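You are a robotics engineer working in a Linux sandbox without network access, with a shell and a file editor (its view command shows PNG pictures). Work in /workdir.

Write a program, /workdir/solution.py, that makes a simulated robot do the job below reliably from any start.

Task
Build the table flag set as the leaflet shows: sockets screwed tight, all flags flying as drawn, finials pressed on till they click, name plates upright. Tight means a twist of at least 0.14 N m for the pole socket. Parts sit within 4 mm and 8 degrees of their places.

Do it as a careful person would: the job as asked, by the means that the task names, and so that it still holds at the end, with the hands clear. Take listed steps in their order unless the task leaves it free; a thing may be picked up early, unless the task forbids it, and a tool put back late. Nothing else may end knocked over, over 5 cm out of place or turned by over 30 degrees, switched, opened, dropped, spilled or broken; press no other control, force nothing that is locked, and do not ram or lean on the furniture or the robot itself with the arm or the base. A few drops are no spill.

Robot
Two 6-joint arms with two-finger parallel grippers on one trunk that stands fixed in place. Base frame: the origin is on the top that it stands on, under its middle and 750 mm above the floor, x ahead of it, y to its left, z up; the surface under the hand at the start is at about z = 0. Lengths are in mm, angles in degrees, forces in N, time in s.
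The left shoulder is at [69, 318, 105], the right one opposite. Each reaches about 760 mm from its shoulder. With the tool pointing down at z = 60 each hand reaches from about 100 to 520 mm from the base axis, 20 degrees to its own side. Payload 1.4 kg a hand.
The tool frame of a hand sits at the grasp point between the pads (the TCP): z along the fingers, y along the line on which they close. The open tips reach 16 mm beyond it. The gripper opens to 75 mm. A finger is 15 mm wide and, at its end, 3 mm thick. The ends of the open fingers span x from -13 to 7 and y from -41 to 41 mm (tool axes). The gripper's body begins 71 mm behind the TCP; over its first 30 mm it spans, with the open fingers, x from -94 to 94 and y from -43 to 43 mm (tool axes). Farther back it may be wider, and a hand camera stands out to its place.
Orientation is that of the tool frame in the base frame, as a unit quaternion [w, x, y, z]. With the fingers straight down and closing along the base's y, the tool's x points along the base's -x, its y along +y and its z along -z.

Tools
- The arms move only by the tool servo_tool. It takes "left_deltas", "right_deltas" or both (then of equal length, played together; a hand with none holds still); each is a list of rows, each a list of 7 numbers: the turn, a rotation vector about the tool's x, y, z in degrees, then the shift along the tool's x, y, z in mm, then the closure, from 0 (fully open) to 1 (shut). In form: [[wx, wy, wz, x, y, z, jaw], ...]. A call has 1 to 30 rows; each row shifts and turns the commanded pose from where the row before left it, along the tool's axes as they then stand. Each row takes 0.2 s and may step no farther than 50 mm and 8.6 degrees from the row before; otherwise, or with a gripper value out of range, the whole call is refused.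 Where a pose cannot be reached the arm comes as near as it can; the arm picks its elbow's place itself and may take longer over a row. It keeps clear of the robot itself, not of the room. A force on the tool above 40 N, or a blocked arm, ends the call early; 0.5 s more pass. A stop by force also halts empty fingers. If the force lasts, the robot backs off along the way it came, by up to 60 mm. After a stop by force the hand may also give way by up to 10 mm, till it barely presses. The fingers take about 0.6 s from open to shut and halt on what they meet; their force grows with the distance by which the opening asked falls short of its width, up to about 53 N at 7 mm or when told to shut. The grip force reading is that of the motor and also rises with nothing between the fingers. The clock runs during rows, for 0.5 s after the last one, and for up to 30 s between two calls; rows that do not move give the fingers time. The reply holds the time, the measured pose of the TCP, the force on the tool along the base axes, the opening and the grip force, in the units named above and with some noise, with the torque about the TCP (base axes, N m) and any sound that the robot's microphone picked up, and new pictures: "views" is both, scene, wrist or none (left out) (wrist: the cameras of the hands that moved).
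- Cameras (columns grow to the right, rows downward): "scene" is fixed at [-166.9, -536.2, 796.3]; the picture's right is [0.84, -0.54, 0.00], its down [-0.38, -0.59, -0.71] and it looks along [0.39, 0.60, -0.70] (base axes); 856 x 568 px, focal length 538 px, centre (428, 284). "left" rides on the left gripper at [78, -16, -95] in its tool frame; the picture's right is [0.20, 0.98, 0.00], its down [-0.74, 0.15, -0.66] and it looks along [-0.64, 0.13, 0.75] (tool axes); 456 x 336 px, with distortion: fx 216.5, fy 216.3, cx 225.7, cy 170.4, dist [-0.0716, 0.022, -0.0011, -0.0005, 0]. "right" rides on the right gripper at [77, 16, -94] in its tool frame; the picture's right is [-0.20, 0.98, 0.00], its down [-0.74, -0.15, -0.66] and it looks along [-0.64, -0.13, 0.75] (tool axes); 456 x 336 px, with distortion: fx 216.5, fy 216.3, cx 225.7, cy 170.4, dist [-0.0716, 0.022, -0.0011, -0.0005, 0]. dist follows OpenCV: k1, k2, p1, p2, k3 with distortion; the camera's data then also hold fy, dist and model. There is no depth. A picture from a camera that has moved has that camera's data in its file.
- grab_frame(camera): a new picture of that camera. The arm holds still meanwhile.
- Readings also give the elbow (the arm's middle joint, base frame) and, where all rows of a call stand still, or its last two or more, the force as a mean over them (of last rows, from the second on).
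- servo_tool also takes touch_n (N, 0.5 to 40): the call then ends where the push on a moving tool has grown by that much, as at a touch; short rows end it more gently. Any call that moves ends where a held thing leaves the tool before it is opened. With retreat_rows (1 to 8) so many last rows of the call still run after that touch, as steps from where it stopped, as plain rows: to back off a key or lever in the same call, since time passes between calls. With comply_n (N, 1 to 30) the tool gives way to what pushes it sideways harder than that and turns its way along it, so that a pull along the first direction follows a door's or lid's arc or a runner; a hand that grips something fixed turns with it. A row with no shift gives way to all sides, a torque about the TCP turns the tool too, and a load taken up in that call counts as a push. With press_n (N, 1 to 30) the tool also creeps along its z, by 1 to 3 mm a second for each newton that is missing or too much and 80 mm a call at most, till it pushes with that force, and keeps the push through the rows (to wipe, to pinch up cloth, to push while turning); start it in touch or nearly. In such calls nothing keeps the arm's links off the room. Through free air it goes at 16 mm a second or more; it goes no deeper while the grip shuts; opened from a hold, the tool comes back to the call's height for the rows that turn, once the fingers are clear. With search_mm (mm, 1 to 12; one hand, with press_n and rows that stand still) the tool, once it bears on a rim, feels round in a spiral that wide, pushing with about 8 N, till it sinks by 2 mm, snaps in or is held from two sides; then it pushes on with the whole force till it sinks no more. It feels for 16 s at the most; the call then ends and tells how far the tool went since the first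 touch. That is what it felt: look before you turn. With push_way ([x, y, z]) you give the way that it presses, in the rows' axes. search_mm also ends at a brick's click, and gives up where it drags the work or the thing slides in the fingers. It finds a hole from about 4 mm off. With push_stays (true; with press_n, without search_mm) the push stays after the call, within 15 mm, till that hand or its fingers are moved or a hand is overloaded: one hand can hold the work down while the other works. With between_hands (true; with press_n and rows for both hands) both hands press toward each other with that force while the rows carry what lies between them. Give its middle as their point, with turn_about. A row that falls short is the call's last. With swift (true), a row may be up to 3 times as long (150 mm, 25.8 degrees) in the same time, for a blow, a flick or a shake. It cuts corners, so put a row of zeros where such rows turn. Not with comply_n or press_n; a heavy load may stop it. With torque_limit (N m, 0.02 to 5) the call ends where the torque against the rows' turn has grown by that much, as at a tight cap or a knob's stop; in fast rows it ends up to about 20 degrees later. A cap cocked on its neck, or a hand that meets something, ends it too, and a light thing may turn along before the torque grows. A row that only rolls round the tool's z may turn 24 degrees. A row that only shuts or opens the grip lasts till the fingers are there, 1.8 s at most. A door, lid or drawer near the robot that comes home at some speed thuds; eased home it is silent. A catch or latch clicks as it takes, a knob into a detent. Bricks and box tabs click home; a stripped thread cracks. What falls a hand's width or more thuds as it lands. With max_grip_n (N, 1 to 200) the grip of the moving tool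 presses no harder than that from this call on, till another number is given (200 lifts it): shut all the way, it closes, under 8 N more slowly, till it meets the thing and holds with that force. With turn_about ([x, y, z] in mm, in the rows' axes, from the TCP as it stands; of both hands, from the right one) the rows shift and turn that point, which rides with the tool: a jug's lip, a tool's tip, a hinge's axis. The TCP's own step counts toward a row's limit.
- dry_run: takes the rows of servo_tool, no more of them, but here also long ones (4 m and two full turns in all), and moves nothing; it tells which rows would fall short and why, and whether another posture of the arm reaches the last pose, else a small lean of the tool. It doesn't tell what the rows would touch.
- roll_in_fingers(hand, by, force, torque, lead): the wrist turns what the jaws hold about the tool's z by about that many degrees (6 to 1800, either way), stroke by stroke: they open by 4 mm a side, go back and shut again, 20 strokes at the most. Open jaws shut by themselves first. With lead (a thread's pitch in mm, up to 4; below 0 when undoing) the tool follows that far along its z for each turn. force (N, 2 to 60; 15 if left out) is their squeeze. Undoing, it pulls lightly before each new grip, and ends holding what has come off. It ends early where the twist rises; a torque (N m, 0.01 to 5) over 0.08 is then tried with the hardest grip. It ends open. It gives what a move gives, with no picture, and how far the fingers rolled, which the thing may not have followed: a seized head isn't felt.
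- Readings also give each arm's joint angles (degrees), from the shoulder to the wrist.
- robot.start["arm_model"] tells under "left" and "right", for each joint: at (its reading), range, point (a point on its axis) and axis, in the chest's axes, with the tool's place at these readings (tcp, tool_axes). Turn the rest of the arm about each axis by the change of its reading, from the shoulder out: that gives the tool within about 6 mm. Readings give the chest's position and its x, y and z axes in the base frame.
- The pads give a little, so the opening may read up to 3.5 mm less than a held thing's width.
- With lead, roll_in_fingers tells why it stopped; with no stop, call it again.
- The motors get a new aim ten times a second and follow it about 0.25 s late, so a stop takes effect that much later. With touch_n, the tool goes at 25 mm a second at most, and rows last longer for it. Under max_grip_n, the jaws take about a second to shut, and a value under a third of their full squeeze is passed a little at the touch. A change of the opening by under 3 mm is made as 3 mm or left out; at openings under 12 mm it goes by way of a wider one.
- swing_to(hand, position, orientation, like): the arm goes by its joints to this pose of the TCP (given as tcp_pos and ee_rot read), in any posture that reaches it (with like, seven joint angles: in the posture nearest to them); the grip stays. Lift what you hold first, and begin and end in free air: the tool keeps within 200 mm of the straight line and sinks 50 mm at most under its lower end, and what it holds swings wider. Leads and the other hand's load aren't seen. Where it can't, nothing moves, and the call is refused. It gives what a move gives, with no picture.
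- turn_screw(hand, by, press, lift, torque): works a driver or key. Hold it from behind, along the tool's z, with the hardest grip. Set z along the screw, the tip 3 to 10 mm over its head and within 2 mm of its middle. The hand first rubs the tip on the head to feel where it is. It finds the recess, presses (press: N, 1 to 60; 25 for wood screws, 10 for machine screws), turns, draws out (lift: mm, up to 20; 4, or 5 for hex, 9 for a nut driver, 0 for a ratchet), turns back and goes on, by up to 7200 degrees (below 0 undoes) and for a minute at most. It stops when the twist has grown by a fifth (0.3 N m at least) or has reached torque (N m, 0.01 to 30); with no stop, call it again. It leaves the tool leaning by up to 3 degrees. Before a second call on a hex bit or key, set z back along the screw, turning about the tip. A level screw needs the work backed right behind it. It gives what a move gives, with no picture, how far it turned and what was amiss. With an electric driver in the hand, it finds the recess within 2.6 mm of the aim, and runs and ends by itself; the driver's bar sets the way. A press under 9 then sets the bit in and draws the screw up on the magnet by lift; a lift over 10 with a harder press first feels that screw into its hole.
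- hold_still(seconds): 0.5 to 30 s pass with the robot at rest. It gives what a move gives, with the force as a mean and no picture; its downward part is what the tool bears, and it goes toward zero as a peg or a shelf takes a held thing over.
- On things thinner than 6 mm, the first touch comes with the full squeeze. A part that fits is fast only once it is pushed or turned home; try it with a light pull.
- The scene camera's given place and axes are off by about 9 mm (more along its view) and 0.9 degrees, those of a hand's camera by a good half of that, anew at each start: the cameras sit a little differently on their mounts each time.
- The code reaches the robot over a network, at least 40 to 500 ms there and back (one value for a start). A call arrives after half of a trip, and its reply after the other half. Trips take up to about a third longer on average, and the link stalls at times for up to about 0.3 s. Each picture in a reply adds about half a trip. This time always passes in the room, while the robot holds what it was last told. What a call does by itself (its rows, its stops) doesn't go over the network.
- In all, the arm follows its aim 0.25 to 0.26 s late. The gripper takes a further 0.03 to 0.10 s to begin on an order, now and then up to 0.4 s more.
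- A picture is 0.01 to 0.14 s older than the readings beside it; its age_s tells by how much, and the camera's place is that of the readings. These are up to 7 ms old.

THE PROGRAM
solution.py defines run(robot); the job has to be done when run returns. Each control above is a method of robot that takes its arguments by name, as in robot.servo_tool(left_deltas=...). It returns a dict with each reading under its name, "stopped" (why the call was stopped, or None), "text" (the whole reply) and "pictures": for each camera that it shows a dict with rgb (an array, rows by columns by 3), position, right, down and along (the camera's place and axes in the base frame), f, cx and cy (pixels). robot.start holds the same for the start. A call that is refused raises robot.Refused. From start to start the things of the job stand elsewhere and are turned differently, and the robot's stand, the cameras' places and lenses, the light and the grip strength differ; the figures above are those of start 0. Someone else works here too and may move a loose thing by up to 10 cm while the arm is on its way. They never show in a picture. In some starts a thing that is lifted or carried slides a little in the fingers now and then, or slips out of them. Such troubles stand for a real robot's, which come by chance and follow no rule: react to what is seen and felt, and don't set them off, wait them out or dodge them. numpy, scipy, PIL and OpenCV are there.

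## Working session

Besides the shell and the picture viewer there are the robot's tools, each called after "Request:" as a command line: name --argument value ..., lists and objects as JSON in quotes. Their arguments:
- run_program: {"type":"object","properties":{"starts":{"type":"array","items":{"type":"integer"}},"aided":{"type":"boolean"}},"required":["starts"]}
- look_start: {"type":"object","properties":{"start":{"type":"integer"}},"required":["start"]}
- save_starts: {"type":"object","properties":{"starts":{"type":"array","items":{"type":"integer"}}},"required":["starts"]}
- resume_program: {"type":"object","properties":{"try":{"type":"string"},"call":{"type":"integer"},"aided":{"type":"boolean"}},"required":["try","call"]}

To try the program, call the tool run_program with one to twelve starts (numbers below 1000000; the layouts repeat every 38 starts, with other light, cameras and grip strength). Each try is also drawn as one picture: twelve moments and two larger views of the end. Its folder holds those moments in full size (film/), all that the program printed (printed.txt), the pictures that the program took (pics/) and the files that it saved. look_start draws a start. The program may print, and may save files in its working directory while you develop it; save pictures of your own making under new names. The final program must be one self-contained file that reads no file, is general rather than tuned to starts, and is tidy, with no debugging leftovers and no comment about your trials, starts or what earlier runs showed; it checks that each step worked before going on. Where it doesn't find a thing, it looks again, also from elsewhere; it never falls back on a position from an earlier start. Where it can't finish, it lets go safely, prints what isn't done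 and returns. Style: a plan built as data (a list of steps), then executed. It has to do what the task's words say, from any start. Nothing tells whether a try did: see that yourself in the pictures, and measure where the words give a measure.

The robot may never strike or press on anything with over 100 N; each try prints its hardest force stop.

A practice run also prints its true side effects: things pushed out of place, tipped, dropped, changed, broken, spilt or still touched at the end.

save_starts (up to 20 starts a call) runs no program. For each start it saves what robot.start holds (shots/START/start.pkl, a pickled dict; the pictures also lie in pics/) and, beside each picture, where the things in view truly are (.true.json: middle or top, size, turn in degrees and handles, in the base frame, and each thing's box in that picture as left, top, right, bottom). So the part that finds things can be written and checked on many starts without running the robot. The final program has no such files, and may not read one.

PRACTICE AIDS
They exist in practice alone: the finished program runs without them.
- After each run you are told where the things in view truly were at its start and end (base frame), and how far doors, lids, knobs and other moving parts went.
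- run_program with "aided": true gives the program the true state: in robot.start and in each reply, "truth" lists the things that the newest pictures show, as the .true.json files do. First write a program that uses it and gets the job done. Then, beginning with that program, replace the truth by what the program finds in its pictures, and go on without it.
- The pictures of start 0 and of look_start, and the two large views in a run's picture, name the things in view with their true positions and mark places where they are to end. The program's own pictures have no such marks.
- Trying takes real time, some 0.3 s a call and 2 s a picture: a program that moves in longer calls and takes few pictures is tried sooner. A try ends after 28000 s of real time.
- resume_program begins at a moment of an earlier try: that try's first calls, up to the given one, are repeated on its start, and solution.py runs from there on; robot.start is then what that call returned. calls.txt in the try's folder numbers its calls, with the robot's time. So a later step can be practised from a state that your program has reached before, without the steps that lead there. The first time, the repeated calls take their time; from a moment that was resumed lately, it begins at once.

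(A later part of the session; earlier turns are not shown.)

View /workdir/v/a.png

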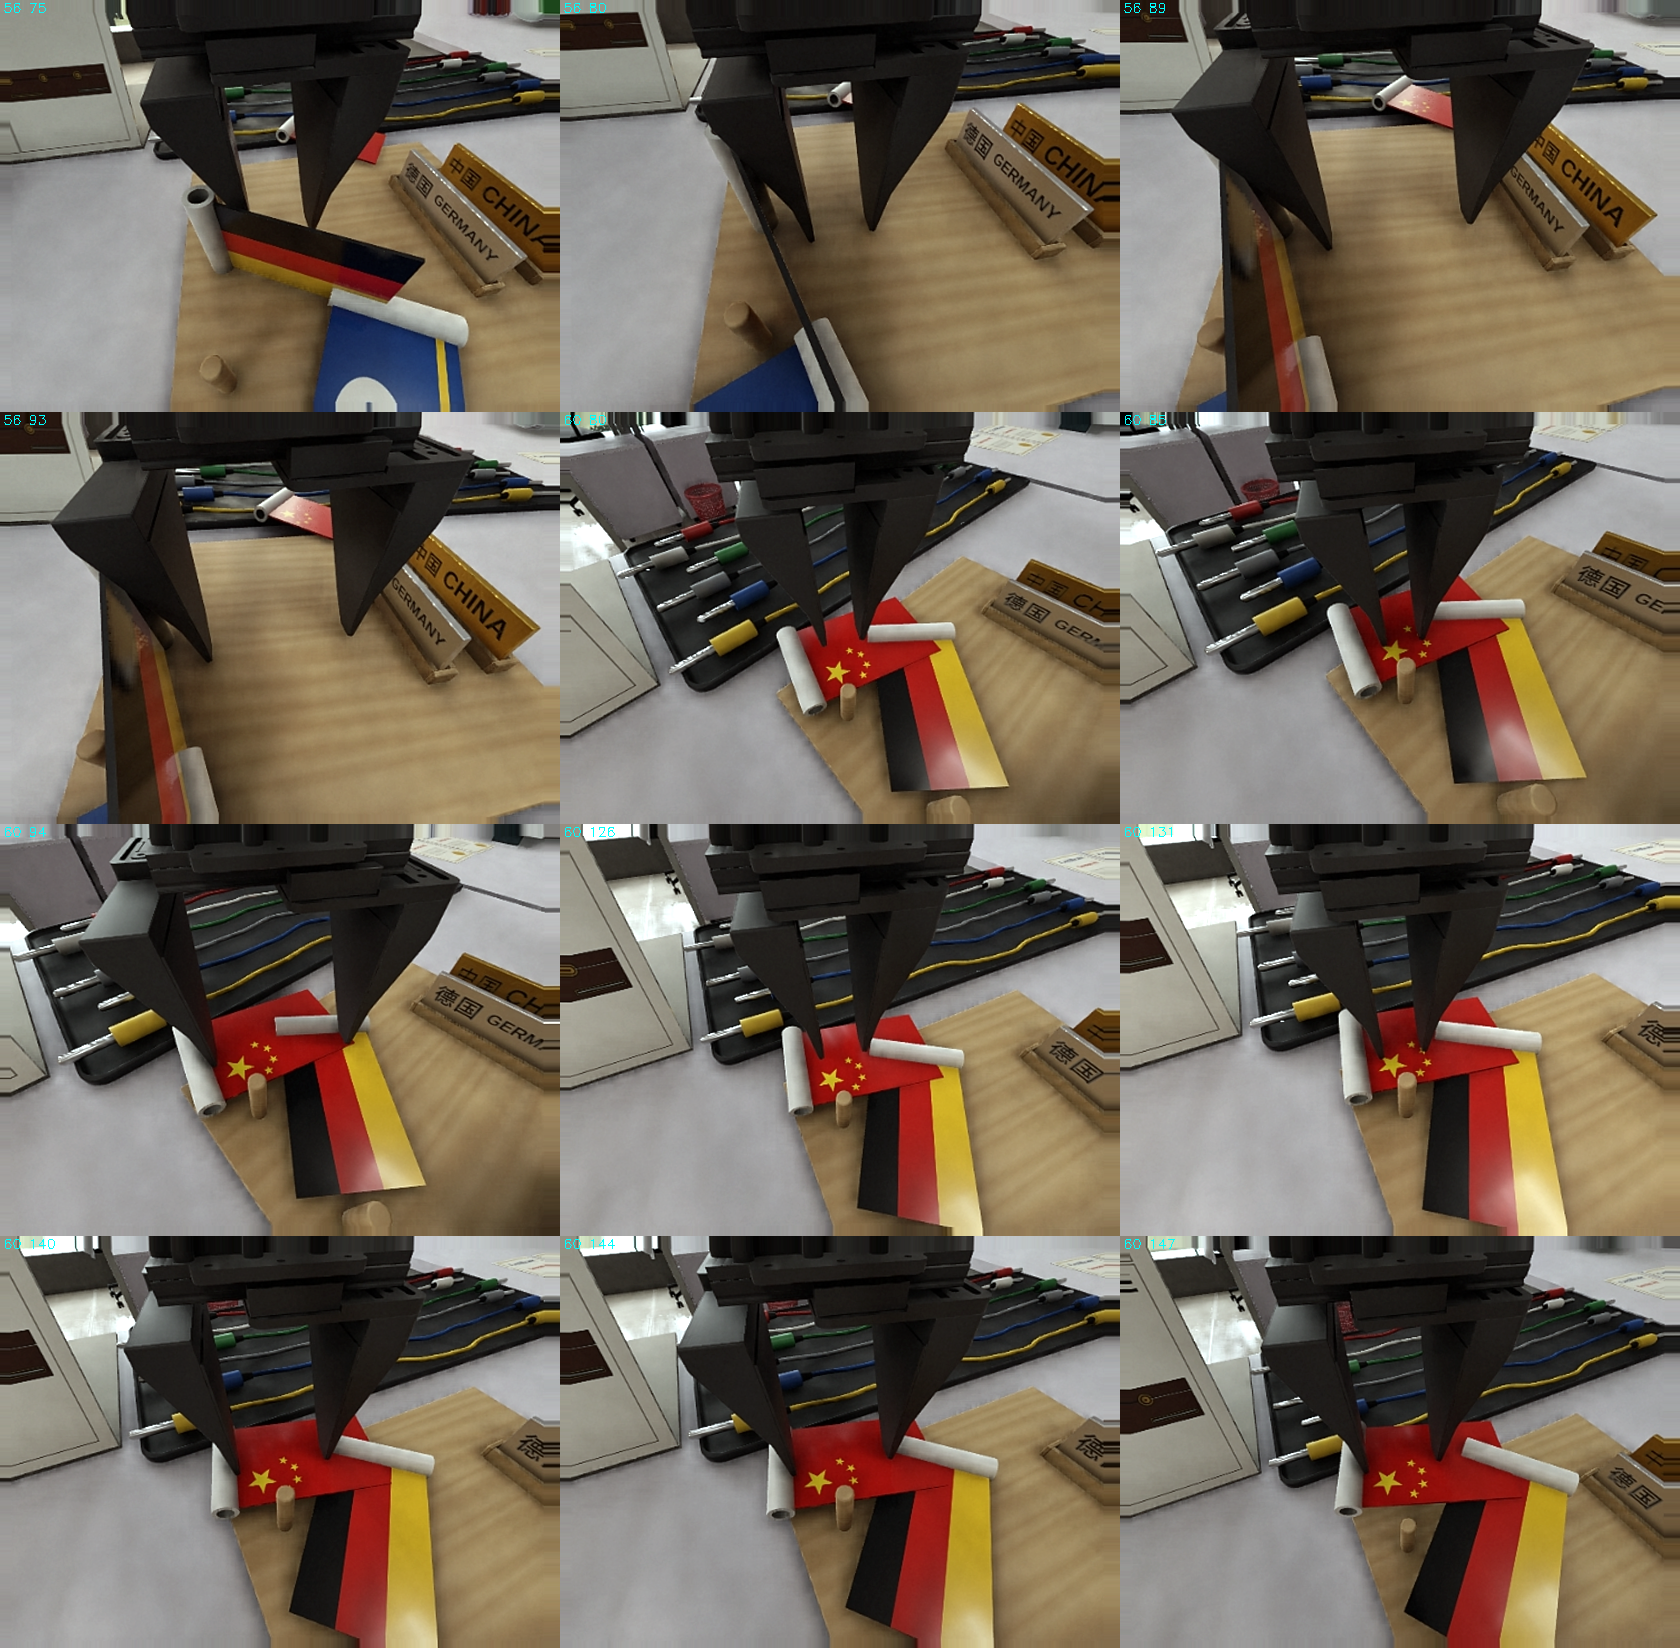

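```bash
cd /workdir && cat src/r_plates.py; sed -n '/## stand the Germany/,$p' runs/044_start96/out.txt | cut -c1-200
```

```text
# ---------------------------------------------------------------- name plates

PLATE_GRIPS = Grips(PLATES[0], 3.8, 18, 45, lambda x, height, tilt, depth: (x / 25) ** 2 + (tilt / 50) ** 2,
                    (-28, -14, 0, 14, 28), [25], (0, 180), np.arange(-80, 81, 10), [8])
EDGE_GRIPS = Grips(PLATES[0], 34.2, 48, 30, lambda x, height, tilt, depth: np.where(height * tilt > 0, 8, np.inf) + ((abs(height) - 28) / 8) ** 2 + abs(abs(tilt) - 90) / 7 + (depth - 13.6) / 2,
                   [0], both_ways((21, 27, 33)), (0, 180), both_ways(range(76, 105, 7)), (13.6, 14.4, 15.2), shift(z=17.1) @ turn(X, 90) @ turn(Y, 90), press=2.5)
PLATE_SEATED = 22.0
PLATE_END = 45.0
DIP, PROUD = 7.0, 5.3  # degrees: a plate's first corner goes ahead; its other corner rests on the slot's end
LETTERING = 20.2  # the height of its middle line
LEVELLING = ((1.5, 4, DIP), (2.5, 4, 4), (3, 4, 1), (4, 3, -1, 2), (4, 2, -1, -2), (7, 0, 0))  # force, mm on toward the slot's end, dip and yaw


def plate_errand(cell, plate, k):
    back, half_turn = grid((0, 2, 4), (0, 180))
    goals = seat(cell, SLOTS[k], SLOT_TOP) @ turn(X, back) @ shift(z=PLATE_SEATED - SLOT_TOP) @ turn(Z, half_turn)

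    def move(arm, grips, grasps, costs):
        if grips is EDGE_GRIPS:
            return any_grip(arm, grips, grasps, costs)
        return cheapest_move(cell, arm, plate, grips, grasps, costs, goals, (back / 6) ** 2, LIFT)

    return Errand(plate, (PLATE_GRIPS, EDGE_GRIPS), LIFT, move, [(plate.kind.rests[0], [0])])


def fetch_plate(cell, k):
    """Gets a name plate into a fit grip. One that lies flat is lifted by its edges, and the other hand takes it by its faces."""
    plate = cell.all(PLATES[k])[0]
    errand = plate_errand(cell, plate, k)
    if not next_move(cell, errand, plate, 0):
        fly_flag(cell, 2 * k, 15, 50)  # its cloth may be in the hand's way; the last step swings it home
    move = fetch(cell, plate.kind, plate_errand, k)
    if move.grips is PLATE_GRIPS:
        return move
    meet(cell, move.arm, Errand(plate, [PLATE_GRIPS], 0, lambda *option: errand.move(*option) or any_grip(*option[:3], option[3] + 10)))
    hand_over(cell, move.arm)
    return fetch_plate(cell, k)


def dipped(level, end, along, dip, yaw=0):
    """A plate's level pose, shifted toward one of its ends (1 or -1) and turned round its corner there."""
    return level @ shift(end * (PLATE_END + along)) @ turn(Z, yaw) @ turn(Y, end * dip) @ shift(-end * PLATE_END)


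def level_plate(arm, level, end, slide):
    """Slides the dipped corner of the held plate against the slot's end and lets the other one down; tells whether the hand got down."""
    def corner():
        return carry(inverse(level) @ arm.held.pose, [(end * PLATE_END, 0, 0)])[0]

    level = level @ shift(y=corner()[Y])
    push(arm, 0, shift(z=2) @ dipped(level, end, slide, DIP) @ arm.grasp)
    reached = end * corner()[X] - PLATE_END
    print("    slid", slide, reached, corner())
    for force, along, *angles in LEVELLING:
        push(arm, force, dipped(level, end, reached + along, *angles) @ arm.grasp, max_grip_n=20)
        print("    pushed to", (force, along, *angles), corner() - (end * PLATE_END, 0, 0), offset(level, arm.held.pose)[3:], arm.width)
    proud = (arm.tool - level @ arm.grasp)[Z, 3]
    push(arm, 0)
    return proud < 3


def lettering(plate, view):
    """How the lettering of a plate runs in a view: its dip toward the plate's x, how much too high it seems, and how clear it is."""
    x, z = np.meshgrid(np.arange(-42, 42.1, 0.5), np.arange(8, 38.1, 0.5))
    face = np.copysign(2, carry(inverse(plate.pose), [view.camera[:3, 3]])[0, Y])
    pixels = view.pixels(carry(plate.pose, np.dstack([x, np.full_like(x, face), z]).reshape(-1, 3))).reshape(*x.shape, 2)
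    light = np.float32(np.log(sample(view.rgb, pixels).mean(-1) + 10))
    ink = cv2.morphologyEx(light, cv2.MORPH_BLACKHAT, np.ones((1, 9))).clip(0, 0.4) * (cv2.erode(sample(view.open, pixels), np.ones((5, 9))) > 250)
    dips, heights = grid(np.arange(-9, 9.1, 0.5), np.arange(15, 29.1, 0.25))
    scores = np.array([(np.interp(np.abs(z - height + np.radians(dip) * x), (3, 7.5, 10, 12), (1, -1, -1, 0)) * ink).mean() for dip, height in zip(dips, heights)])
    return dips[scores.argmax()], heights[scores.argmax()] - LETTERING, 100 * scores.max()


def plate_stance(cell, plate):
    """Reads a plate in its slot from the side. Gives the end that is lower and the sense of its lean (1, -1 or 0 each), or None if it isn't there."""
    point, views = plate.middle(), []
    for _ in range(3):
        views.append(cell.look_at(point, 180, skip=[plate], apart_from=views, square_to=plate.pose[:3, X], elevation=33))
        view = by_base(cell, views[-1], point)
        eye, (dip, rise, clearness) = unit(view.camera[:3, 3] - point) @ plate.pose[:3, :3], lettering(plate, view)
        aside = -rise * eye[Y] / max(eye[Z], 0.55 * abs(eye[Y]))
        print("    lettering", dip, rise, clearness, "aside", aside, "way", eye, view is views[-1])
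        if view is not views[-1] and clearness > 1.4 and abs(eye[Y]) > 0.5:
            return (np.sign(dip), 0) if abs(dip) > 3.2 else (0, -np.sign(aside) * (abs(aside) > 2.3))
    return None


def stand_plate(cell, k):
    """Stands a name plate in its slot, one corner first. If it then isn't level and upright, it is taken again and set right."""
    if (PLATES[k], k) in cell.mounted:
        return check_seat(cell, PLATES[k], k)
    move = fetch_plate(cell, k)
    arm, plate, level = move.arm, move.arm.held, inverse(cell.base.pose) @ move.goal
    end = np.sign((arm.grasp @ arm.build.camera)[X, 3])
    move.goal = dipped(move.goal, end, -8, DIP)
    Insertion(cell, move, cell.base, SLOT_TOP - PLATE_SEATED, (5, 1.3), 6).run()
    let_go_at = 0.35 * np.degrees(level[Z, Y])  # the hand leans away from the flags, but a plate that is left so may tip
    for slide in (6, 9, 12, 12):
        if not level_plate(arm, cell.base.pose @ level, end, slide):
            continue
        seated = arm.tool
        push(arm, 0, plate.pose @ turn(X, let_go_at - np.degrees(plate.pose[Z, Y])) @ arm.grasp)
        let_go(arm)
        plate.pose, cell.mounted[plate.kind, k] = seat(cell, SLOTS[k], PLATE_SEATED) @ turn(Z, 180 * (level[X, X] < 0)), plate
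        arm.glide(seated @ shift(z=-APPROACH), 8)
        sight_base(cell, [arm.look()], plate.middle())
        seated, stance = inverse(cell.base.pose) @ seated, plate_stance(cell, plate)
        if stance is None:
            return check_seat(cell, plate.kind, k)
        lower_end, leaning = stance
        if not lower_end and (not leaning or slide > 9):
            return
        del cell.mounted[plate.kind, k]
        cell.go(arm, arm.postures(cell.base.pose @ seated @ shift(z=-APPROACH)), 26)
        sight_base(cell, [arm.look()], plate.middle())
        plate.pose = dipped(cell.base.pose @ level, lower_end, 0, PROUD)
        take_hold(arm, plate, Move(0, arm, PLATE_GRIPS, inverse(plate.pose) @ cell.base.pose @ seated, plate.pose))
        let_go_at, end = let_go_at - 2 * leaning, lower_end or end
    raise Trouble(f"the {plate.kind.name} doesn't go down into its slot")
## stand the Germany pole in its socket 0
    pole scores 0.94 0.94 (known 0.94 0.94), 2.0 mm from where it was, lean 0
    move: left cost 0.2 w 7.7 grasp at [ 0.81  1.41 62.47] tilt 40 goal [247.08  73.91  36.68] lean 0
    confirmed 0.86 0.86 [-0.23  0.16  0.31  0.18  0.15  0.25]
    pole board seen 0.90 0.93 [-2.22 -0.54  0.45] [0.09 0.12 0.4 ]
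      line up 0.7 0.3827702893983559 [ 0.02  0.08 -0.07  0.07 -0.07  0.1 ] 228
    pick miss [-0.49  0.22 -1.94 -0.04  0.24 -0.34]
    pole board seen 0.87 0.96 [-2.06 -1.19  0.83] [0.11 0.17 0.31]
    move: left cost 0.0 w 7.7 grasp at [ 0.2   0.34 59.44] tilt 40 goal [247.08  73.91  36.68] lean 0
    base seen 0.64 0.96 [ 0.   -0.33  0.02] [ 0.04 -0.09 -0.09]
      line up 0.5 1.0690079458515547 [ 0.16 -0.03 -0.1  -0.02  0.36  0.17] 60
    base seen 0.61 0.94 [ 0.19  0.4  -0.09] [-0.02  0.04  0.14]
    socket from the side 0.78 [ 0.06  0.2  -0.29] way [ 0.35  0.91 -0.23]
    pole from the side 19.6 / 11.9 [ 0.66 -1.24]
    pole measured [ 0.19  0.61  1.    1.18 -0.36 -0.  ] [ 1.18 -0.09 14.22]
      line up 0.5 0.9266175392798577 [ 0.05  0.06 -0.16  0.06  0.42  0.21] 79
    base seen 0.61 0.90 [-0.58 -0.9   0.32] [-0.03 -0.02 -0.29]
    socket from the side 0.77 [-0.03  1.2  -0.28] way [ 0.34  0.91 -0.23]
    pole from the side 18.5 / 10.0 [-0.25  0.63]
    pole measured [-0.1  -0.24 -2.07 -0.6   0.19  0.  ] [-0.62 -0.09  1.5 ]
      line up 0.5 0.5225764720525825 [ 0.23  0.02 -0.38  0.31  0.31  0.2 ] 98
    peck [0. 0.] above [-0.41  0.27  2.58] reached [-0.22  0.58 -4.52] [  0.23   0.33 -13.83] [3.1 0.1 0.4]
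    socket from the side 0.76 [-0.19  1.05 -0.05] way [ 0.34  0.91 -0.22]
    pole from the side 13.9 / 9.2 [0.29 0.02]
    pole astray [ 0.16 -0.19 13.84] gap 0.0
    lower -2.3220120838825054 [ -0.26   0.08 -12.49  -0.1   -0.59  -0.13] [0.6 0.2 3.4] 44.6 7.0
    base seen 0.65 0.94 [ 0.08  0.04 -0.07] [-0.   -0.03  0.07]
    socket from the side 0.78 [-0.79  1.09  0.24] way [ 0.35  0.91 -0.23]
    pole from the side 9.6 / 6.8 [0.4  0.04]
    pole astray [ 0.03 -0.29 26.25] gap 10.5
    base seen 0.68 0.92 [ 0.44  0.36 -0.33] [0.05 0.11 0.11]
    base seen 0.26 0.74 [ 2.94  1.2  -0.28] [ 0.06  0.07 -0.37]
    seat support 0.94
    in seat? pole -0.7519448530899666 [-0.16  0.08 -0.8 ]
== ck 537 clock 1414 cpu 131 next 0 fly the Germany flag
## fly the Germany flag 0
    German flag scores 0.90 0.96 (known 0.90 0.96), 0.4 mm from where it was, lean 90
    move: right cost 10.9 w 14.6 grasp at [-4.98 12.33 47.29] tilt 70 goal [247.24  73.5  119.53] lean 0
    confirmed 0.08 0.60 [ 0.14 -0.06  0.3  -0.06 -0.28  0.01]
    flag board seen 0.66 0.92 [ 0.48 -0.25 -0.06] [-0.09 -0.05 -0.  ]
      line up 0.5 0.9854185258839383 [-0.05 -0.07 -0.02 -0.05 -0.07 -0.07] 111
    pick miss [-2.04  0.61  1.67 -0.19 -0.04  0.27]
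    in hand: width 13.4 support 0.49 n 135 [ 0.18  0.48 -0.2  -0.68 -0.17 -2.51] [0.53 0.19 0.61 0.24 0.36 0.24]
    flag board seen 0.82 0.96 [ 0.91  0.08 -0.02] [-0.09 -0.05  0.01]
    move: right cost 3.0 w 14.6 grasp at [-5.59 13.55 48.45] tilt 70 goal [247.24  73.5  119.53] lean 0
    flag yaw -79.99999999999997 14.6 22
      line up 0.7 0.529975567099715 [ 0.03  0.02 -0.01 -0.06  0.04 -0.05] 9
    in hand: width 13.3 support 0.81 n 132 [-0.09 -0.19 -0.44  0.7  -0.41 -0.63] [0.48 0.18 0.53 0.19 0.21 0.16]
    side view 0.76 n 241 [ 0.33 -1.27 -1.66] way [-0.37  0.93  0.04]
    side view 0.87 n 232 [ 0.17 -2.84 -2.37] way [-0.2   0.93  0.3 ]
    in hand: width 13.3 support 0.91 n 415 [-0.13 -0.02 -0.16 -0.21 -0.02  0.09] [0.2  0.11 0.21 0.1  0.14 0.09]
    top seen 0.85 n 174 [-1.21  1.64  0.04] [0.45 1.12 0.41] from foot [-1.34  2.29 -6.16]
    side view 0.87 n 184 [ 2.57 -1.6  -4.21] way [-0.81  0.59 -0.02]
    in hand: width 13.3 support 0.91 n 556 [ 0.01  0.01  0.03  0.06 -0.03 -0.01] [0.17 0.11 0.18 0.09 0.14 0.09]
    top seen 0.87 n 264 [-0.04 -0.57 -0.28] [0.39 0.58 0.28] from foot [-1.36  1.78 -6.47]
      line up 0.4 0.49196322168312207 [ 0.05 -0.4  -0.44  0.26  0.22  0.04] 46
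    peck [0. 0.] above [-0.4   0.28  3.06] reached [ -0.26   1.2  -11.76] [ -0.26   1.2  -11.76] [ 1.9 -2.8  1. ]
    lower 39.16544058211983 [  0.24  -0.56 -23.83  -0.51   0.02  -0.05] [ 1.5 -2.2  1.5] 6.4 13.5
    lower 16.566645064237548 [  0.47  -0.85 -46.42  -0.57   0.06  -0.21] [ 0.6 -0.5  1.8] 7.5 13.7
    lower -1.4911084840550473 [ -0.33  -0.29 -64.54   0.15  -0.17   0.01] [-0.4  0.5  2.8] 6.9 13.7
    flag seen 0.59 0.71 [  0.06  -1.85  -2.13   2.83   2.61 -78.59]
    push right -78.59924935009865 30.0 34
    pushed [ 1.19  0.   -2.72 -0.44  0.06  0.1 ]
    flag seen 0.81 0.88 [ 1.39 -1.11 -1.27 -0.19  3.31 -0.24]
== ck 596 clock 1576 cpu 139 next 0 fly the office flag
## fly the office flag 0
    office flag scores 0.90 0.92 (known 0.90 0.92), 0.5 mm from where it was, lean 90
    move: right cost 9.6 w 14.6 grasp at [-4.2  12.93 41.37] tilt 90 goal [336.34  17.94 119.54] lean 0
    confirmed 0.87 0.84 [-0.54  0.49 -0.18  0.26 -0.03 -0.16]
    flag board seen 0.63 0.98 [ 0.46  9.97 -0.49] [-0.31 -0.01 -0.4 ]
      line up 0.4 0.3494063106167271 [ 0.06 -0.72  0.11 -0.11 -0.1   0.18] 110
    pick miss [-1.48 -0.88  1.56 -0.04  0.1  -0.11]
    in hand: width 13.5 support 0.78 n 235 [ 0.88 -0.18  0.7  -0.9   0.45 -1.35] [0.35 0.09 0.16 0.12 0.22 0.21]
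    flag board seen 0.48 0.78 [-0.75  0.75  1.15] [ 0.09  0.   -0.06]
    move: right cost 1.0 w 14.6 grasp at [-5.29 15.77 38.31] tilt 91 goal [336.34  17.94 119.54] lean 0
    flag yaw -2.95036441987648e-14 14.6 22
      line up 0.7 1.3400856377090584 [ 0.   -0.23 -0.   -0.15 -0.05  0.08] 9
    in hand: width 13.4 support 0.83 n 239 [-1.14 -0.05 -1.09  0.48 -0.79 -0.62] [0.38 0.09 0.17 0.14 0.22 0.23]
    side view 0.74 n 250 [-0.9  -1.4  -1.71] way [-0.66  0.74  0.14]
    in hand: width 13.4 support 0.82 n 433 [-0.14  0.1   0.07 -0.11 -0.04 -0.15] [0.18 0.08 0.1  0.07 0.15 0.09]
    top seen 0.90 n 175 [ 0.55  0.28 -0.58] [0.18 0.38 0.15] from foot [ 0.38  0.95 -3.62]
      line up 0.5 0.5694370887269369 [-0.01 -0.03 -0.18 -0.18 -0.01 -0.  ] 28
    peck [0. 0.] above [ 0.28 -0.48  2.73] reached [ -0.23   0.11 -12.18] [ -0.23   0.11 -12.18] [-0.1 -0.4  1.9]
    lower 37.230024822888325 [ -1.47   0.05 -24.93  -0.24   0.27   0.07] [-0.1 -0.5  1.8] 6.0 13.7
    lower 12.06102229042476 [  0.94  -0.14 -50.07  -0.3    0.48   0.02] [-1.   0.1  2.5] 6.9 13.7
    lower -0.702246399803343 [  0.62   0.55 -63.04   0.28  -0.4   -0.02] [ 0.1 -1.4  3.4] 7.2 13.7
    flag seen 0.65 0.70 [ 1.66 -0.77 -1.62  0.7   3.2  -1.28]
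== ck 633 clock 1669 cpu 143 next 0 fly the China flag
## fly the China flag 0
    Chinese flag scores 0.83 0.81 (known 0.49 0.42), 9.9 mm from where it was, lean 90
    Chinese flag scores 0.82 0.83 (known 0.54 0.44), 10.4 mm from where it was, lean 90
    flag board seen 0.62 0.76 [ 2.    9.92 -3.05] [-0.49 -0.08 -0.2 ]
the Chinese flag is not where it was
    flag board scores 0.90 0.86 (known 0.65 0.55), 9.6 mm from where it was, lean 0
    flag board scores 0.88 0.86 (known 0.63 0.55), 9.7 mm from where it was, lean 0
    Chinese flag scores 0.77 0.84 (known 0.77 0.84), 2.4 mm from where it was, lean 90
    move: right cost 7.1 w 14.6 grasp at [-4.37 13.46 32.07] tilt 80 goal [425.44 -37.62 119.56] lean 0
    confirmed 0.86 0.89 [ 0.14  0.59 -0.09  0.2  -0.23 -0.13]
    flag board seen 0.64 0.93 [-1.11  0.52  0.09] [ 0.03 -0.16 -0.26]
      line up 0.7 0.9960291771956841 [ 0.05  0.27 -0.18  0.05 -0.06 -0.06] 61
    pick miss [-0.47  0.64  1.62 -0.17 -0.1   0.03]
    in hand: width 13.4 support 0.78 n 136 [ 1.79 -0.06  1.12 -0.48 -4.02 -1.98] [0.5  0.12 0.14 0.16 0.32 0.29]
    flag board seen 0.36 0.96 [-1.69  0.17  0.39] [ 0.03 -0.16 -0.1 ]
    move: right cost 0.5 w 14.6 grasp at [-5.82 16.23 31.59] tilt 76 goal [425.44 -37.62 119.56] lean 0
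    flag yaw -2.95036441987648e-14 14.6 22
      line up 0.7 1.2483688683673553 [ 0.03  0.1  -0.05 -0.29 -0.1   0.07] 107
< truncated lines 228-242 >
...3 -0.06  0.1   1.13 -0.27 -0.11]
    pole board seen 0.96 0.96 [-2.39 -1.53  0.78] [0.03 0.13 0.49]
      line up 0.7 0.9246361922456376 [-0.11  0.08  0.04 -0.2  -0.12 -0.14] 176
    pick miss [-0.   -1.04 -1.19  0.19  0.07 -0.13]
    in hand: width 15.5 support 0.87 n 86 [-0.12 -0.08  0.07 -0.94  2.14  0.04] [0.71 0.14 0.27 0.45 0.6  0.99]
    pole board seen 0.89 0.84 [-2.65  0.59  1.3 ] [0.03 0.16 0.25]
    move: left cost 1.4 w 15.2 grasp at [-9.99  0.09  9.63] tilt 77 goal [422.47 -35.75 185.56] lean 0
      line up 0.7 2.041458421465104 [ 0.01 -0.17 -0.36  0.15 -0.1  -0.16] 9
    in hand: width 15.6 support 0.65 n 89 [ 0.32 -0.83  0.28 -0.13 -1.55 -0.28] [0.82 0.17 0.33 0.56 0.71 0.99]
    side view 0.71 n 201 [ 1.97 -2.07 -1.53] way [ 0.32 -0.95 -0.06]
    in hand: width 15.6 support 0.69 n 140 [-0.44 -0.07 -0.14  0.05  0.49 -0.05] [0.36 0.14 0.15 0.53 0.55 0.99]
    top seen 0.77 n 199 [-2.08  1.58 -0.92] [0.34 0.16 0.14] from foot [-2.1   2.3  -2.78]
      line up 0.5 0.3293205685839556 [-0.01 -0.21 -0.66  0.48 -0.08 -0.06] 28
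    peck [0. 0.] above [ 0.23 -0.23  3.09] reached [-0.36  0.77 -6.44] [-0.36  0.77 -6.44] [ 2.  -5.9  4.9]
    press 9 [-0.99 -0.34 -2.46] [ 0.7 -1.9  9.5] 15.3 
    press 15 [-1.35  0.54 -4.96] [ 0.5  0.6 14.5] 15.3 snap
== ck 718 clock 1885 cpu 156 next 0 press on the office finial
## press on the office finial 0
    finial scores 0.80 0.97 (known 0.80 0.97), 0.6 mm from where it was, lean 87
    move: left cost 4.3 w 15.2 grasp at [-11.31   0.    14.92] tilt 60 goal [333.37  19.81 185.54] lean 0
    confirmed 0.80 0.84 [-0.1  -0.3   0.11 -0.07 -0.66  0.32]
      line up 0.5 0.5995025577476181 [-0.01  0.04 -0.24  0.04  0.16  0.07] 191
    pick miss [-1.6  -0.24 -0.79  0.21  0.23 -0.25]
    in hand: width 15.3 support 0.88 n 77 [ 0.34  0.18  0.14 -0.71 -1.6  -0.  ] [0.86 0.16 0.09 0.48 0.72 0.99]
    move: left cost 1.1 w 15.2 grasp at [-10.65  -0.21  15.73] tilt 58 goal [333.37  19.81 185.54] lean 0
      line up 0.7 1.8734207519659658 [ 0.05 -0.45  0.17 -0.29 -0.14  0.05] 39
    in hand: width 15.3 support 0.89 n 78 [ 0.39 -0.03 -0.08  0.35 -0.59 -0.03] [0.84 0.16 0.09 0.48 0.6  0.99]
    side view 0.63 n 136 [ 2.36  0.67 -2.05] way [-0.04 -1.   -0.07]
    in hand: width 15.3 support 0.83 n 134 [-1.49 -0.16 -0.02  0.54  0.03 -0.04] [0.43 0.15 0.09 0.45 0.57 0.98]
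    top seen 0.78 n 220 [-2.45  2.97 -0.2 ] [0.36 0.12 0.09] from foot [-0.97  3.82 -3.76]
      line up 0.4 0.6442684255877416 [-0.05 -0.55  0.01 -0.09 -0.12  0.07] 76
    peck [0. 0.] above [0.6  0.24 3.17] reached [-0.88  0.72 -7.5 ] [-0.88  0.72 -7.5 ] [ 2.5 -5.2  3.8]
    press 9 [-0.44  0.88 -2.11] [-0.2  0.3  8. ] 15.3 
    press 15 [ 0.02  2.81 -3.58] [-0.4  0.1 13.7] 15.3 
    press 20 [-0.42  3.86 -7.89] [ 1.   0.  18.8] 15.3 snap
== ck 754 clock 1972 cpu 159 next 0 press on the Germany finial
## press on the Germany finial 0
    finial scores 0.77 0.84 (known 0.72 0.79), 0.7 mm from where it was, lean 108
    move: left cost 6.8 w 15.2 grasp at [-10.62  -2.84  10.99] tilt 75 goal [244.28  75.37 185.53] lean 0
    confirmed 0.79 0.86 [ 0.15 -0.25 -0.5  -1.34 -1.97 -0.74]
      line up 0.7 0.7140870243383988 [ 0.22 -0.41  0.05  0.05  0.16  0.3 ] 210
    pick miss [ 1.02 -3.19  2.84 -0.04  0.62 -0.52]
    in hand: width 15.9 support 0.76 n 81 [ 1.28 -0.04 -0.02  1.99 -0.02  0.07] [0.82 0.2  0.29 0.56 0.84 0.97]
    move: left cost 1.5 w 15.2 grasp at [-14.39  -3.81  10.93] tilt 74 goal [244.28  75.37 185.53] lean 0
      line up 0.7 0.9297005370486023 [ 0.04 -0.22 -0.08 -0.05  0.01 -0.07] 36
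    in hand: width 15.9 support 0.74 n 80 [-0.94  0.64 -0.62 -0.57 -3.1   0.33] [0.87 0.19 0.3  0.58 0.69 0.95]
    side view 0.81 n 143 [ 1.68 -1.93  0.66] way [-0.12 -0.93  0.34]
    in hand: width 15.9 support 0.79 n 128 [ 0.47  0.06  0.14 -0.14  1.12 -0.01] [0.37 0.18 0.13 0.59 0.56 0.96]
    top seen 0.79 n 216 [-2.71  1.76 -2.89] [0.34 0.12 0.1 ] from foot [-2.67  1.32 -7.43]
      line up 0.7 0.47432793965641407 [ 0.1  -0.26  0.01 -0.11  0.22 -0.08] 46
    peck [0. 0.] above [ 0.02 -0.36  3.78] reached [-1.17  1.22 -6.09] [-1.17  1.22 -6.09] [ 0.2 -2.   2.2]
    press 9 [-0.24  0.92 -2.04] [ 0.4 -0.4  7.8] 15.9 
    press 15 [-0.24  4.19 -4.38] [-0.2  0.9 13.6] 15.9 
    press 20 [-0.03  5.94 -6.65] [ 0.9  0.2 17.7] 15.9 snap
== ck 783 clock 2041 cpu 162 next 0 stand the China plate in its slot
## stand the China plate in its slot 0
    China plate scores 0.77 0.91 (known 0.77 0.91), 2.7 mm from where it was, lean 1
    move: right cost 12.5 w 3.8 grasp at [21.09  0.   29.64] tilt 40 goal [416.59  23.77  22.56] lean 4
    confirmed 0.41 0.55 [ 0.09 -0.07 -0.4   0.26  0.    0.01]
    flag board seen 0.72 0.93 [-1.26 -0.71 -0.17] [ 0.01 -0.13 -0.43]
      line up 0.7 0.4689697224616024 [ 0.04 -0.    0.08 -0.13  0.17  0.  ] 230
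    pick miss [-1.47  0.86 -1.69  0.31  0.34 -0.08]
    in hand: width 3.0 support 0.86 n 49 [ 1.28 -0.18  0.46 -0.21 -0.73  0.24] [0.33 0.29 0.53 0.26 0.43 0.2 ]
    flag board seen 0.74 0.94 [-0.04  0.3  -0.05] [ 0.06 -0.12 -0.14]
    move: right cost 9.5 w 3.8 grasp at [18.63  0.2  27.59] tilt 39 goal [416.59  23.77  22.56] lean 4
    in hand: width 3.0 support 0.63 n 49 [-0.32  0.12 -0.34 -0.74  0.53 -0.13] [0.39 0.29 0.45 0.3  0.4  0.23]
    base seen 0.29 0.86 [-0.48  0.98  0.6 ] [ 0.06 -0.02  0.05]
      line up 0.7 2.548590297606221 [ 0.02 -0.14 -0.22 -0.09  0.16  0.01] 52
    in hand: width 3.0 support 0.57 n 49 [-0.19 -0.03  0.06  0.25 -0.18  0.09] [0.38 0.3  0.46 0.31 0.42 0.23]
no camera gets to see the place
    base seen 0.11 0.72 [-0.8   0.84  0.38] [ 0.04 -0.12  0.05]
      line up 0.5 0.4018321862392878 [ 0.02 -0.17 -0.22 -0.3   0.12 -0.07] 71
    peck [0. 0.] above [-0.13  0.27  2.33] reached [-0.15  0.88 -8.99] [-0.15  0.88 -8.99] [4.6 8.2 0.4]
    slid 6 -1.4323240150175778 [-43.57   0.11   0.54]
    pushed to (1.5, 4, 7.0) [ 1.54 -0.19 -1.22] [ 4.16  6.38 -0.12] 3.4
    pushed to (2.5, 4, 4) [ 1.59  0.19 -2.62] [2.97 4.31 0.05] 3.4
    pushed to (3, 4, 1) [ 1.33  0.48 -2.72] [0.9  1.71 0.38] 3.4
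    pushed to (4, 3, -1, 2) [ 2.28 -1.45 -3.17] [ 0.47  0.19 -1.16] 3.4
    pushed to (4, 2, -1, -2) [ 2.44  0.52 -2.99] [0.05 0.29 1.43] 3.4
    pushed to (7, 0, 0) [ 1.68 -0.02 -3.43] [0.25 0.08 0.32] 3.4
    base seen 0.27 0.78 [-0.3  -0.22 -0.68] [-0.13  0.05 -0.  ]
    base seen 0.37 0.69 [ 0.28 -6.05 -1.31] [ 0.08 -0.05  0.04]
    lettering 1.0 0.3000000000000007 2.604167058316896 aside -0.4118627476339315 way [-0.19  0.79  0.58] False
== ck 821 clock 2135 cpu 166 next 0 stand the Germany plate in its slot
## stand the Germany plate in its slot 0
    flag seen 0.82 0.95 [-0.15  0.73 -1.52 -0.53  3.14 -1.97]
    push right -1.983956407418844 30.0 25
    pushed [-0.48  1.8  -0.27  0.11 -0.26  0.17]
    flag seen 0.68 0.83 [-0.09  0.17 -1.35 -1.81  3.44 44.54]
    Germany plate scores 0.98 0.98 (known 0.98 0.98), 2.3 mm from where it was, lean 1
    move: right cost 7.0 w 3.8 grasp at [-3.66  0.   32.48] tilt 10 goal [190.  -40.    0.5] lean 0
    confirmed 0.85 0.98 [ 0.16  0.21 -1.08  0.28  0.22 -0.11]
    flag board seen 0.93 0.94 [-0.75  0.57  0.25] [ 0.04 -0.22 -0.13]
      line up 0.5 0.1149422659895467 [-0.   -0.13 -0.01 -0.17  0.1  -0.07] 212
    pick miss [ 0.16  0.06 -0.52  0.03  0.08  0.07]
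    in hand: width 3.1 support 0.94 n 35 [ 0.76  0.23 -0.03  0.53  0.27 -0.08] [0.47 0.26 0.89 0.29 0.91 0.3 ]
    flag board seen 0.94 0.96 [-0.7   0.06  0.43] [ 0.01 -0.24 -0.19]
    move: right cost 6.2 w 3.8 grasp at [-4.51 -0.17 31.29] tilt 10 goal [190.  -40.    0.5] lean 0
    in hand: width 3.1 support 0.96 n 34 [ 0.85 -0.12  0.31 -1.05 -1.26  0.29] [0.48 0.26 0.89 0.28 0.86 0.31]
      line up 0.7 1.071220532907074 [-0.02 -0.11  0.09 -0.25 -0.18 -0.07] 37
    set down miss [-0.25 -1.17  0.23 -0.34  0.11 -0.14]
    Germany plate scores 0.78 0.78 (known 0.78 0.78), 4.0 mm from where it was, lean 1
    move: left cost 3.0 w 3.8 grasp at [-4.91  0.   31.73] tilt 20 goal [240.89 133.52  22.5 ] lean 4
    confirmed 0.69 0.69 [ 0.09 -0.38 -0.43 -0.27 -0.32  0.23]
      line up 0.7 0.5999700805924307 [ 0.02  0.03 -0.02 -0.07  0.08 -0.02] 97
    pick miss [ 0.54  0.84 -0.21  0.28  0.18  0.17]
    in hand: width 3.1 support 0.95 n 36 [ 1.01  0.64  2.13  0.25  0.84 -0.17] [0.79 0.25 0.87 0.28 1.24 0.36]
    move: left cost 2.5 w 3.8 grasp at [-6.57 -0.64 27.41] tilt 21 goal [240.89 133.52  22.5 ] lean 4
    in hand: width 3.1 support 0.87 n 37 [-1.25 -0.02 -0.59 -0.27  1.35  0.2 ] [0.7  0.24 0.87 0.31 1.23 0.32]
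    base seen 0.43 0.85 [-0.4   0.35  0.58] [0.12 0.08 0.02]
      line up 0.7 1.507835345514085 [-0.07  0.07 -0.12 -0.1  -0.13 -0.21] 9
    in hand: width 3.1 support 0.97 n 35 [ 1.56 -0.11  0.61 -0.02 -2.19 -0.63] [0.72 0.25 0.85 0.3  1.15 0.33]
    base seen 0.41 0.78 [-0.68 -0.72 -0.19] [-0.06 -0.01 -0.13]
      line up 0.7 0.03883404749394508 [-0.02  0.1  -0.14 -0.07 -0.   -0.01] 19
    peck [0. 0.] above [-0.   -0.03  2.95] reached [ 1.67 -0.39 -6.81] [ 1.67 -0.39 -6.81] [-0.1  0.7  2.1]
    slid 6 -1.8722608242063856 [-43.13  -0.34   5.57]
    pushed to (1.5, 4, 7.0) [2.9  0.3  3.98] [ 4.07  6.85 -0.9 ] 3.5
    pushed to (2.5, 4, 4) [3.55 0.33 1.14] [ 2.63  4.61 -0.49] 3.5
    pushed to (3, 4, 1) [3.24 0.36 0.24] [ 0.99  2.01 -0.34] 3.5
    pushed to (4, 3, -1, 2) [3.42 0.21 0.25] [-0.04  0.29 -1.19] 3.5
    pushed to (4, 2, -1, -2) [2.96 1.34 0.42] [-0.34  0.19  1.08] 3.5
    pushed to (7, 0, 0) [3.2  1.55 0.24] [-0.37  0.22  0.21] 3.5
    base seen 0.37 0.82 [ 3.85 -1.68 -0.26] [0.07 0.04 0.08]
    base seen 0.08 0.60 [-2.67 -2.65 -0.17] [-0.11  0.08  0.1 ]
    lettering 8.0 7.550000000000001 2.1565996136327947 aside -8.156174154031198 way [-0.38  0.68  0.63] False
    base seen 0.43 0.82 [ 0.15  0.15 -0.13] [-0.04  0.18  0.02]
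      line up 0.7 0.5136082731616607 [ 0.11  0.06 -0.01 -0.01  0.07  0.11] 162
    pick miss [-0.11  0.62 -0.33  0.   -0.09  0.18]
    slid 9 2.827266381754818 [47.83 -0.67 -0.1 ]
    pushed to (1.5, 4, 7.0) [ 2.54 -0.94 -0.38] [-4.14 -6.77  0.51] 3.4
    pushed to (2.5, 4, 4) [ 3.02 -1.05  0.04] [-2.54 -4.33  0.24] 3.4
    pushed to (3, 4, 1) [ 3.45 -1.17  2.72] [-0.71 -1.74  0.18] 3.4
    pushed to (4, 3, -1, 2) [3.56 0.43 4.75] [-0.27  0.65 -1.12] 3.4
    pushed to (4, 2, -1, -2) [ 3.36 -1.3   4.91] [0.81 0.38 1.04] 3.4
    pushed to (7, 0, 0) [ 3.22 -0.19  4.4 ] [ 0.12  0.35 -0.03] 3.4
    slid 12 2.7475456959252043 [47.75  0.02 -0.21]
    pushed to (1.5, 4, 7.0) [ 2.51  0.25 -0.42] [-4.29 -6.7   0.45] 3.4
    pushed to (2.5, 4, 4) [ 2.9  -0.02 -0.17] [-2.79 -4.41  0.38] 3.4
    pushed to (3, 4, 1) [ 3.19 -0.05  2.7 ] [-0.99 -1.6   0.1 ] 3.4
    pushed to (4, 3, -1, 2) [3.62 1.28 4.8 ] [-0.53  0.77 -1.16] 3.5
    pushed to (4, 2, -1, -2) [3.32 0.29 5.26] [0.6  0.74 0.97] 3.4
    pushed to (7, 0, 0) [2.96 0.67 4.5 ] [-0.07  0.45 -0.08] 3.4
    slid 12 2.686514658052957 [47.69  0.19 -0.11]
    pushed to (1.5, 4, 7.0) [ 2.5   0.23 -0.37] [-4.44 -6.73  0.32] 3.4
    pushed to (2.5, 4, 4) [ 3.02  0.54 -0.04] [-2.85 -4.33  0.14] 3.4
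    pushed to (3, 4, 1) [ 3.22 -0.32  2.78] [-0.99 -1.57  0.23] 3.4
    pushed to (4, 3, -1, 2) [3.44 0.83 4.94] [-0.53  0.94 -1.04] 3.5
    pushed to (4, 2, -1, -2) [ 3.3  -0.42  5.13] [0.5  0.78 0.98] 3.4
    pushed to (7, 0, 0) [2.91 0.38 4.45] [-0.19  0.43 -0.01] 3.4
TROUBLE at call 932 []
stand the Germany plate in its slot: the Germany plate doesn't go down into its slot
    in hand: width 3.4 support 0.83 n 35 [-0.28  0.19 -0.52  0.91 -0.5  -1.41] [0.83 0.26 0.81 0.33 1.25 0.4 ]
== ck 934 clock 2400 cpu 174 next 0 stand the Germany plate in its slot
## stand the Germany plate in its slot 1
    move: left cost 4.9 w 3.8 grasp at [-9.82 -0.09 22.89] tilt 25 goal [243.74 131.66  22.5 ] lean 4
    in hand: width 3.4 support 0.89 n 35 [-0.84  0.03 -0.25 -0.51 -0.71  0.38] [0.83 0.25 0.81 0.32 1.21 0.4 ]
    base seen 0.42 0.89 [0.82 0.01 0.31] [-0.02 -0.11  0.08]
      line up 0.7 1.5382053854624114 [ 0.01 -0.04 -0.06 -0.15 -0.07  0.02] 9
    in hand: width 3.4 support 0.93 n 35 [-0.14  0.04 -0.03 -0.2  -0.43  0.02] [0.9  0.26 0.82 0.32 1.2  0.43]
no camera gets to see the place
    base seen 0.40 0.85 [-0.11 -0.47  0.17] [ 0.   -0.05 -0.1 ]
      line up 0.7 0.5645685341145946 [-0.02  0.04 -0.31  0.1  -0.11  0.04] 19
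    peck [0. 0.] above [ 0.34 -0.03  1.87] reached [ 0.34  0.09 -6.02] [ 0.34  0.09 -6.02] [ 0.2 -0.6  2. ]
    slid 6 -1.3810674682680428 [-43.62  -1.01   5.28]
    pushed to (1.5, 4, 7.0) [1.82 0.43 1.8 ] [ 3.94  6.68 -0.79] 3.4
    pushed to (2.5, 4, 4) [ 1.52  0.61 -0.04] [ 2.4   4.52 -0.21] 3.4
    pushed to (3, 4, 1) [0.94 0.12 1.57] [0.9  2.15 0.07] 3.4
    pushed to (4, 3, -1, 2) [1.21 0.35 3.16] [-0.29  0.18 -0.56] 3.5
    pushed to (4, 2, -1, -2) [0.86 0.91 3.42] [-0.5   0.11  1.41] 3.4
    pushed to (7, 0, 0) [0.9  0.66 3.19] [-0.49  0.17  0.34] 3.4
    slid 9 2.7146569805893748 [-47.71  -1.69   5.83]
    pushed to (1.5, 4, 7.0) [-2.16 -1.14  4.77] [ 4.27  6.68 -0.37] 3.5
    pushed to (2.5, 4, 4) [-1.07 -0.7   1.61] [ 2.74  4.7  -0.53] 3.5
    pushed to (3, 4, 1) [-1.52  0.46  1.79] [ 0.87  2.02 -0.21] 3.5
    pushed to (4, 3, -1, 2) [-1.68  0.29  3.11] [-0.3   0.2  -0.79] 3.5
    pushed to (4, 2, -1, -2) [-2.    0.87  3.14] [-0.39  0.28  1.18] 3.5
    pushed to (7, 0, 0) [-1.92  0.76  2.84] [-0.41  0.33  0.43] 3.5
    base seen 0.40 0.92 [-0.78  0.17 -0.32] [ 0.03 -0.02 -0.06]
    base seen 0.62 0.93 [-1.35 -0.09  0.35] [-0.14  0.11  0.05]
    lettering 8.0 5.300000000000001 0.8241208364103174 aside -2.3471304797179164 way [0.11 0.4  0.91] False
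    base seen 0.10 0.93 [-1.14  0.69 -0.14] [-0.08 -0.03 -0.  ]
    lettering 1.0 7.800000000000001 0.2656632642352214 aside 3.5006686393175284 way [-0.2  -0.4   0.89] False
    base seen 0.05 0.28 [ 2.34  8.07 -0.82] [-0.08  0.01  0.06]
    lettering 7.0 5.550000000000001 0.9262370332048103 aside 10.09090909090909 way [ 0.35 -0.92  0.18] True
    Germany plate scores 0.82 0.82 (known 0.82 0.82), 3.1 mm from where it was, lean 5
    base seen 0.22 0.67 [-1.51  0.16  0.92] [-0.13  0.12  0.03]
    in seat? Germany plate -2.390633403680731 [-0.8   3.27 -3.02]
    in seat? Germany plate -2.390633403680731 [-0.8   3.27 -3.02]
== ck 975 clock 2495 cpu 177 next 0 check that all flags still fly as drawn
## check that all flags still fly as drawn 0
    flag seen 0.73 0.74 [ 1.76 -0.38 -2.58 -0.65  3.89 43.3 ]
    push right 43.3404927948105 20.0 22
    pushed [ 0.7  -1.79  0.08  0.11 -0.07 -0.19]
    flag seen 0.08 0.58 [ 1.76  0.6  -1.36 -0.04  3.24 -0.32]
    flag seen 0.51 0.68 [ 2.2   0.24 -2.58 -0.18  3.47 -0.53]
    flag seen 0.75 0.77 [ 2.37 -1.55 -2.67  0.6   3.75 -0.14]
    flag seen 0.80 0.90 [ 1.87 -0.23 -2.21 -0.2   3.54 -1.59]
    flag seen 0.78 0.91 [ 2.26  0.19 -2.47 -0.26  3.27 -0.45]
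    flag seen 0.67 0.69 [ 2.07 -0.97 -1.89  0.3   3.66 -0.05]
    flag seen 0.61 0.79 [ 1.62 -0.11 -1.84 -0.49  3.46 -1.65]
## end
the flag set is built
end clock 2619.3 cpu 182 calls 1021
```

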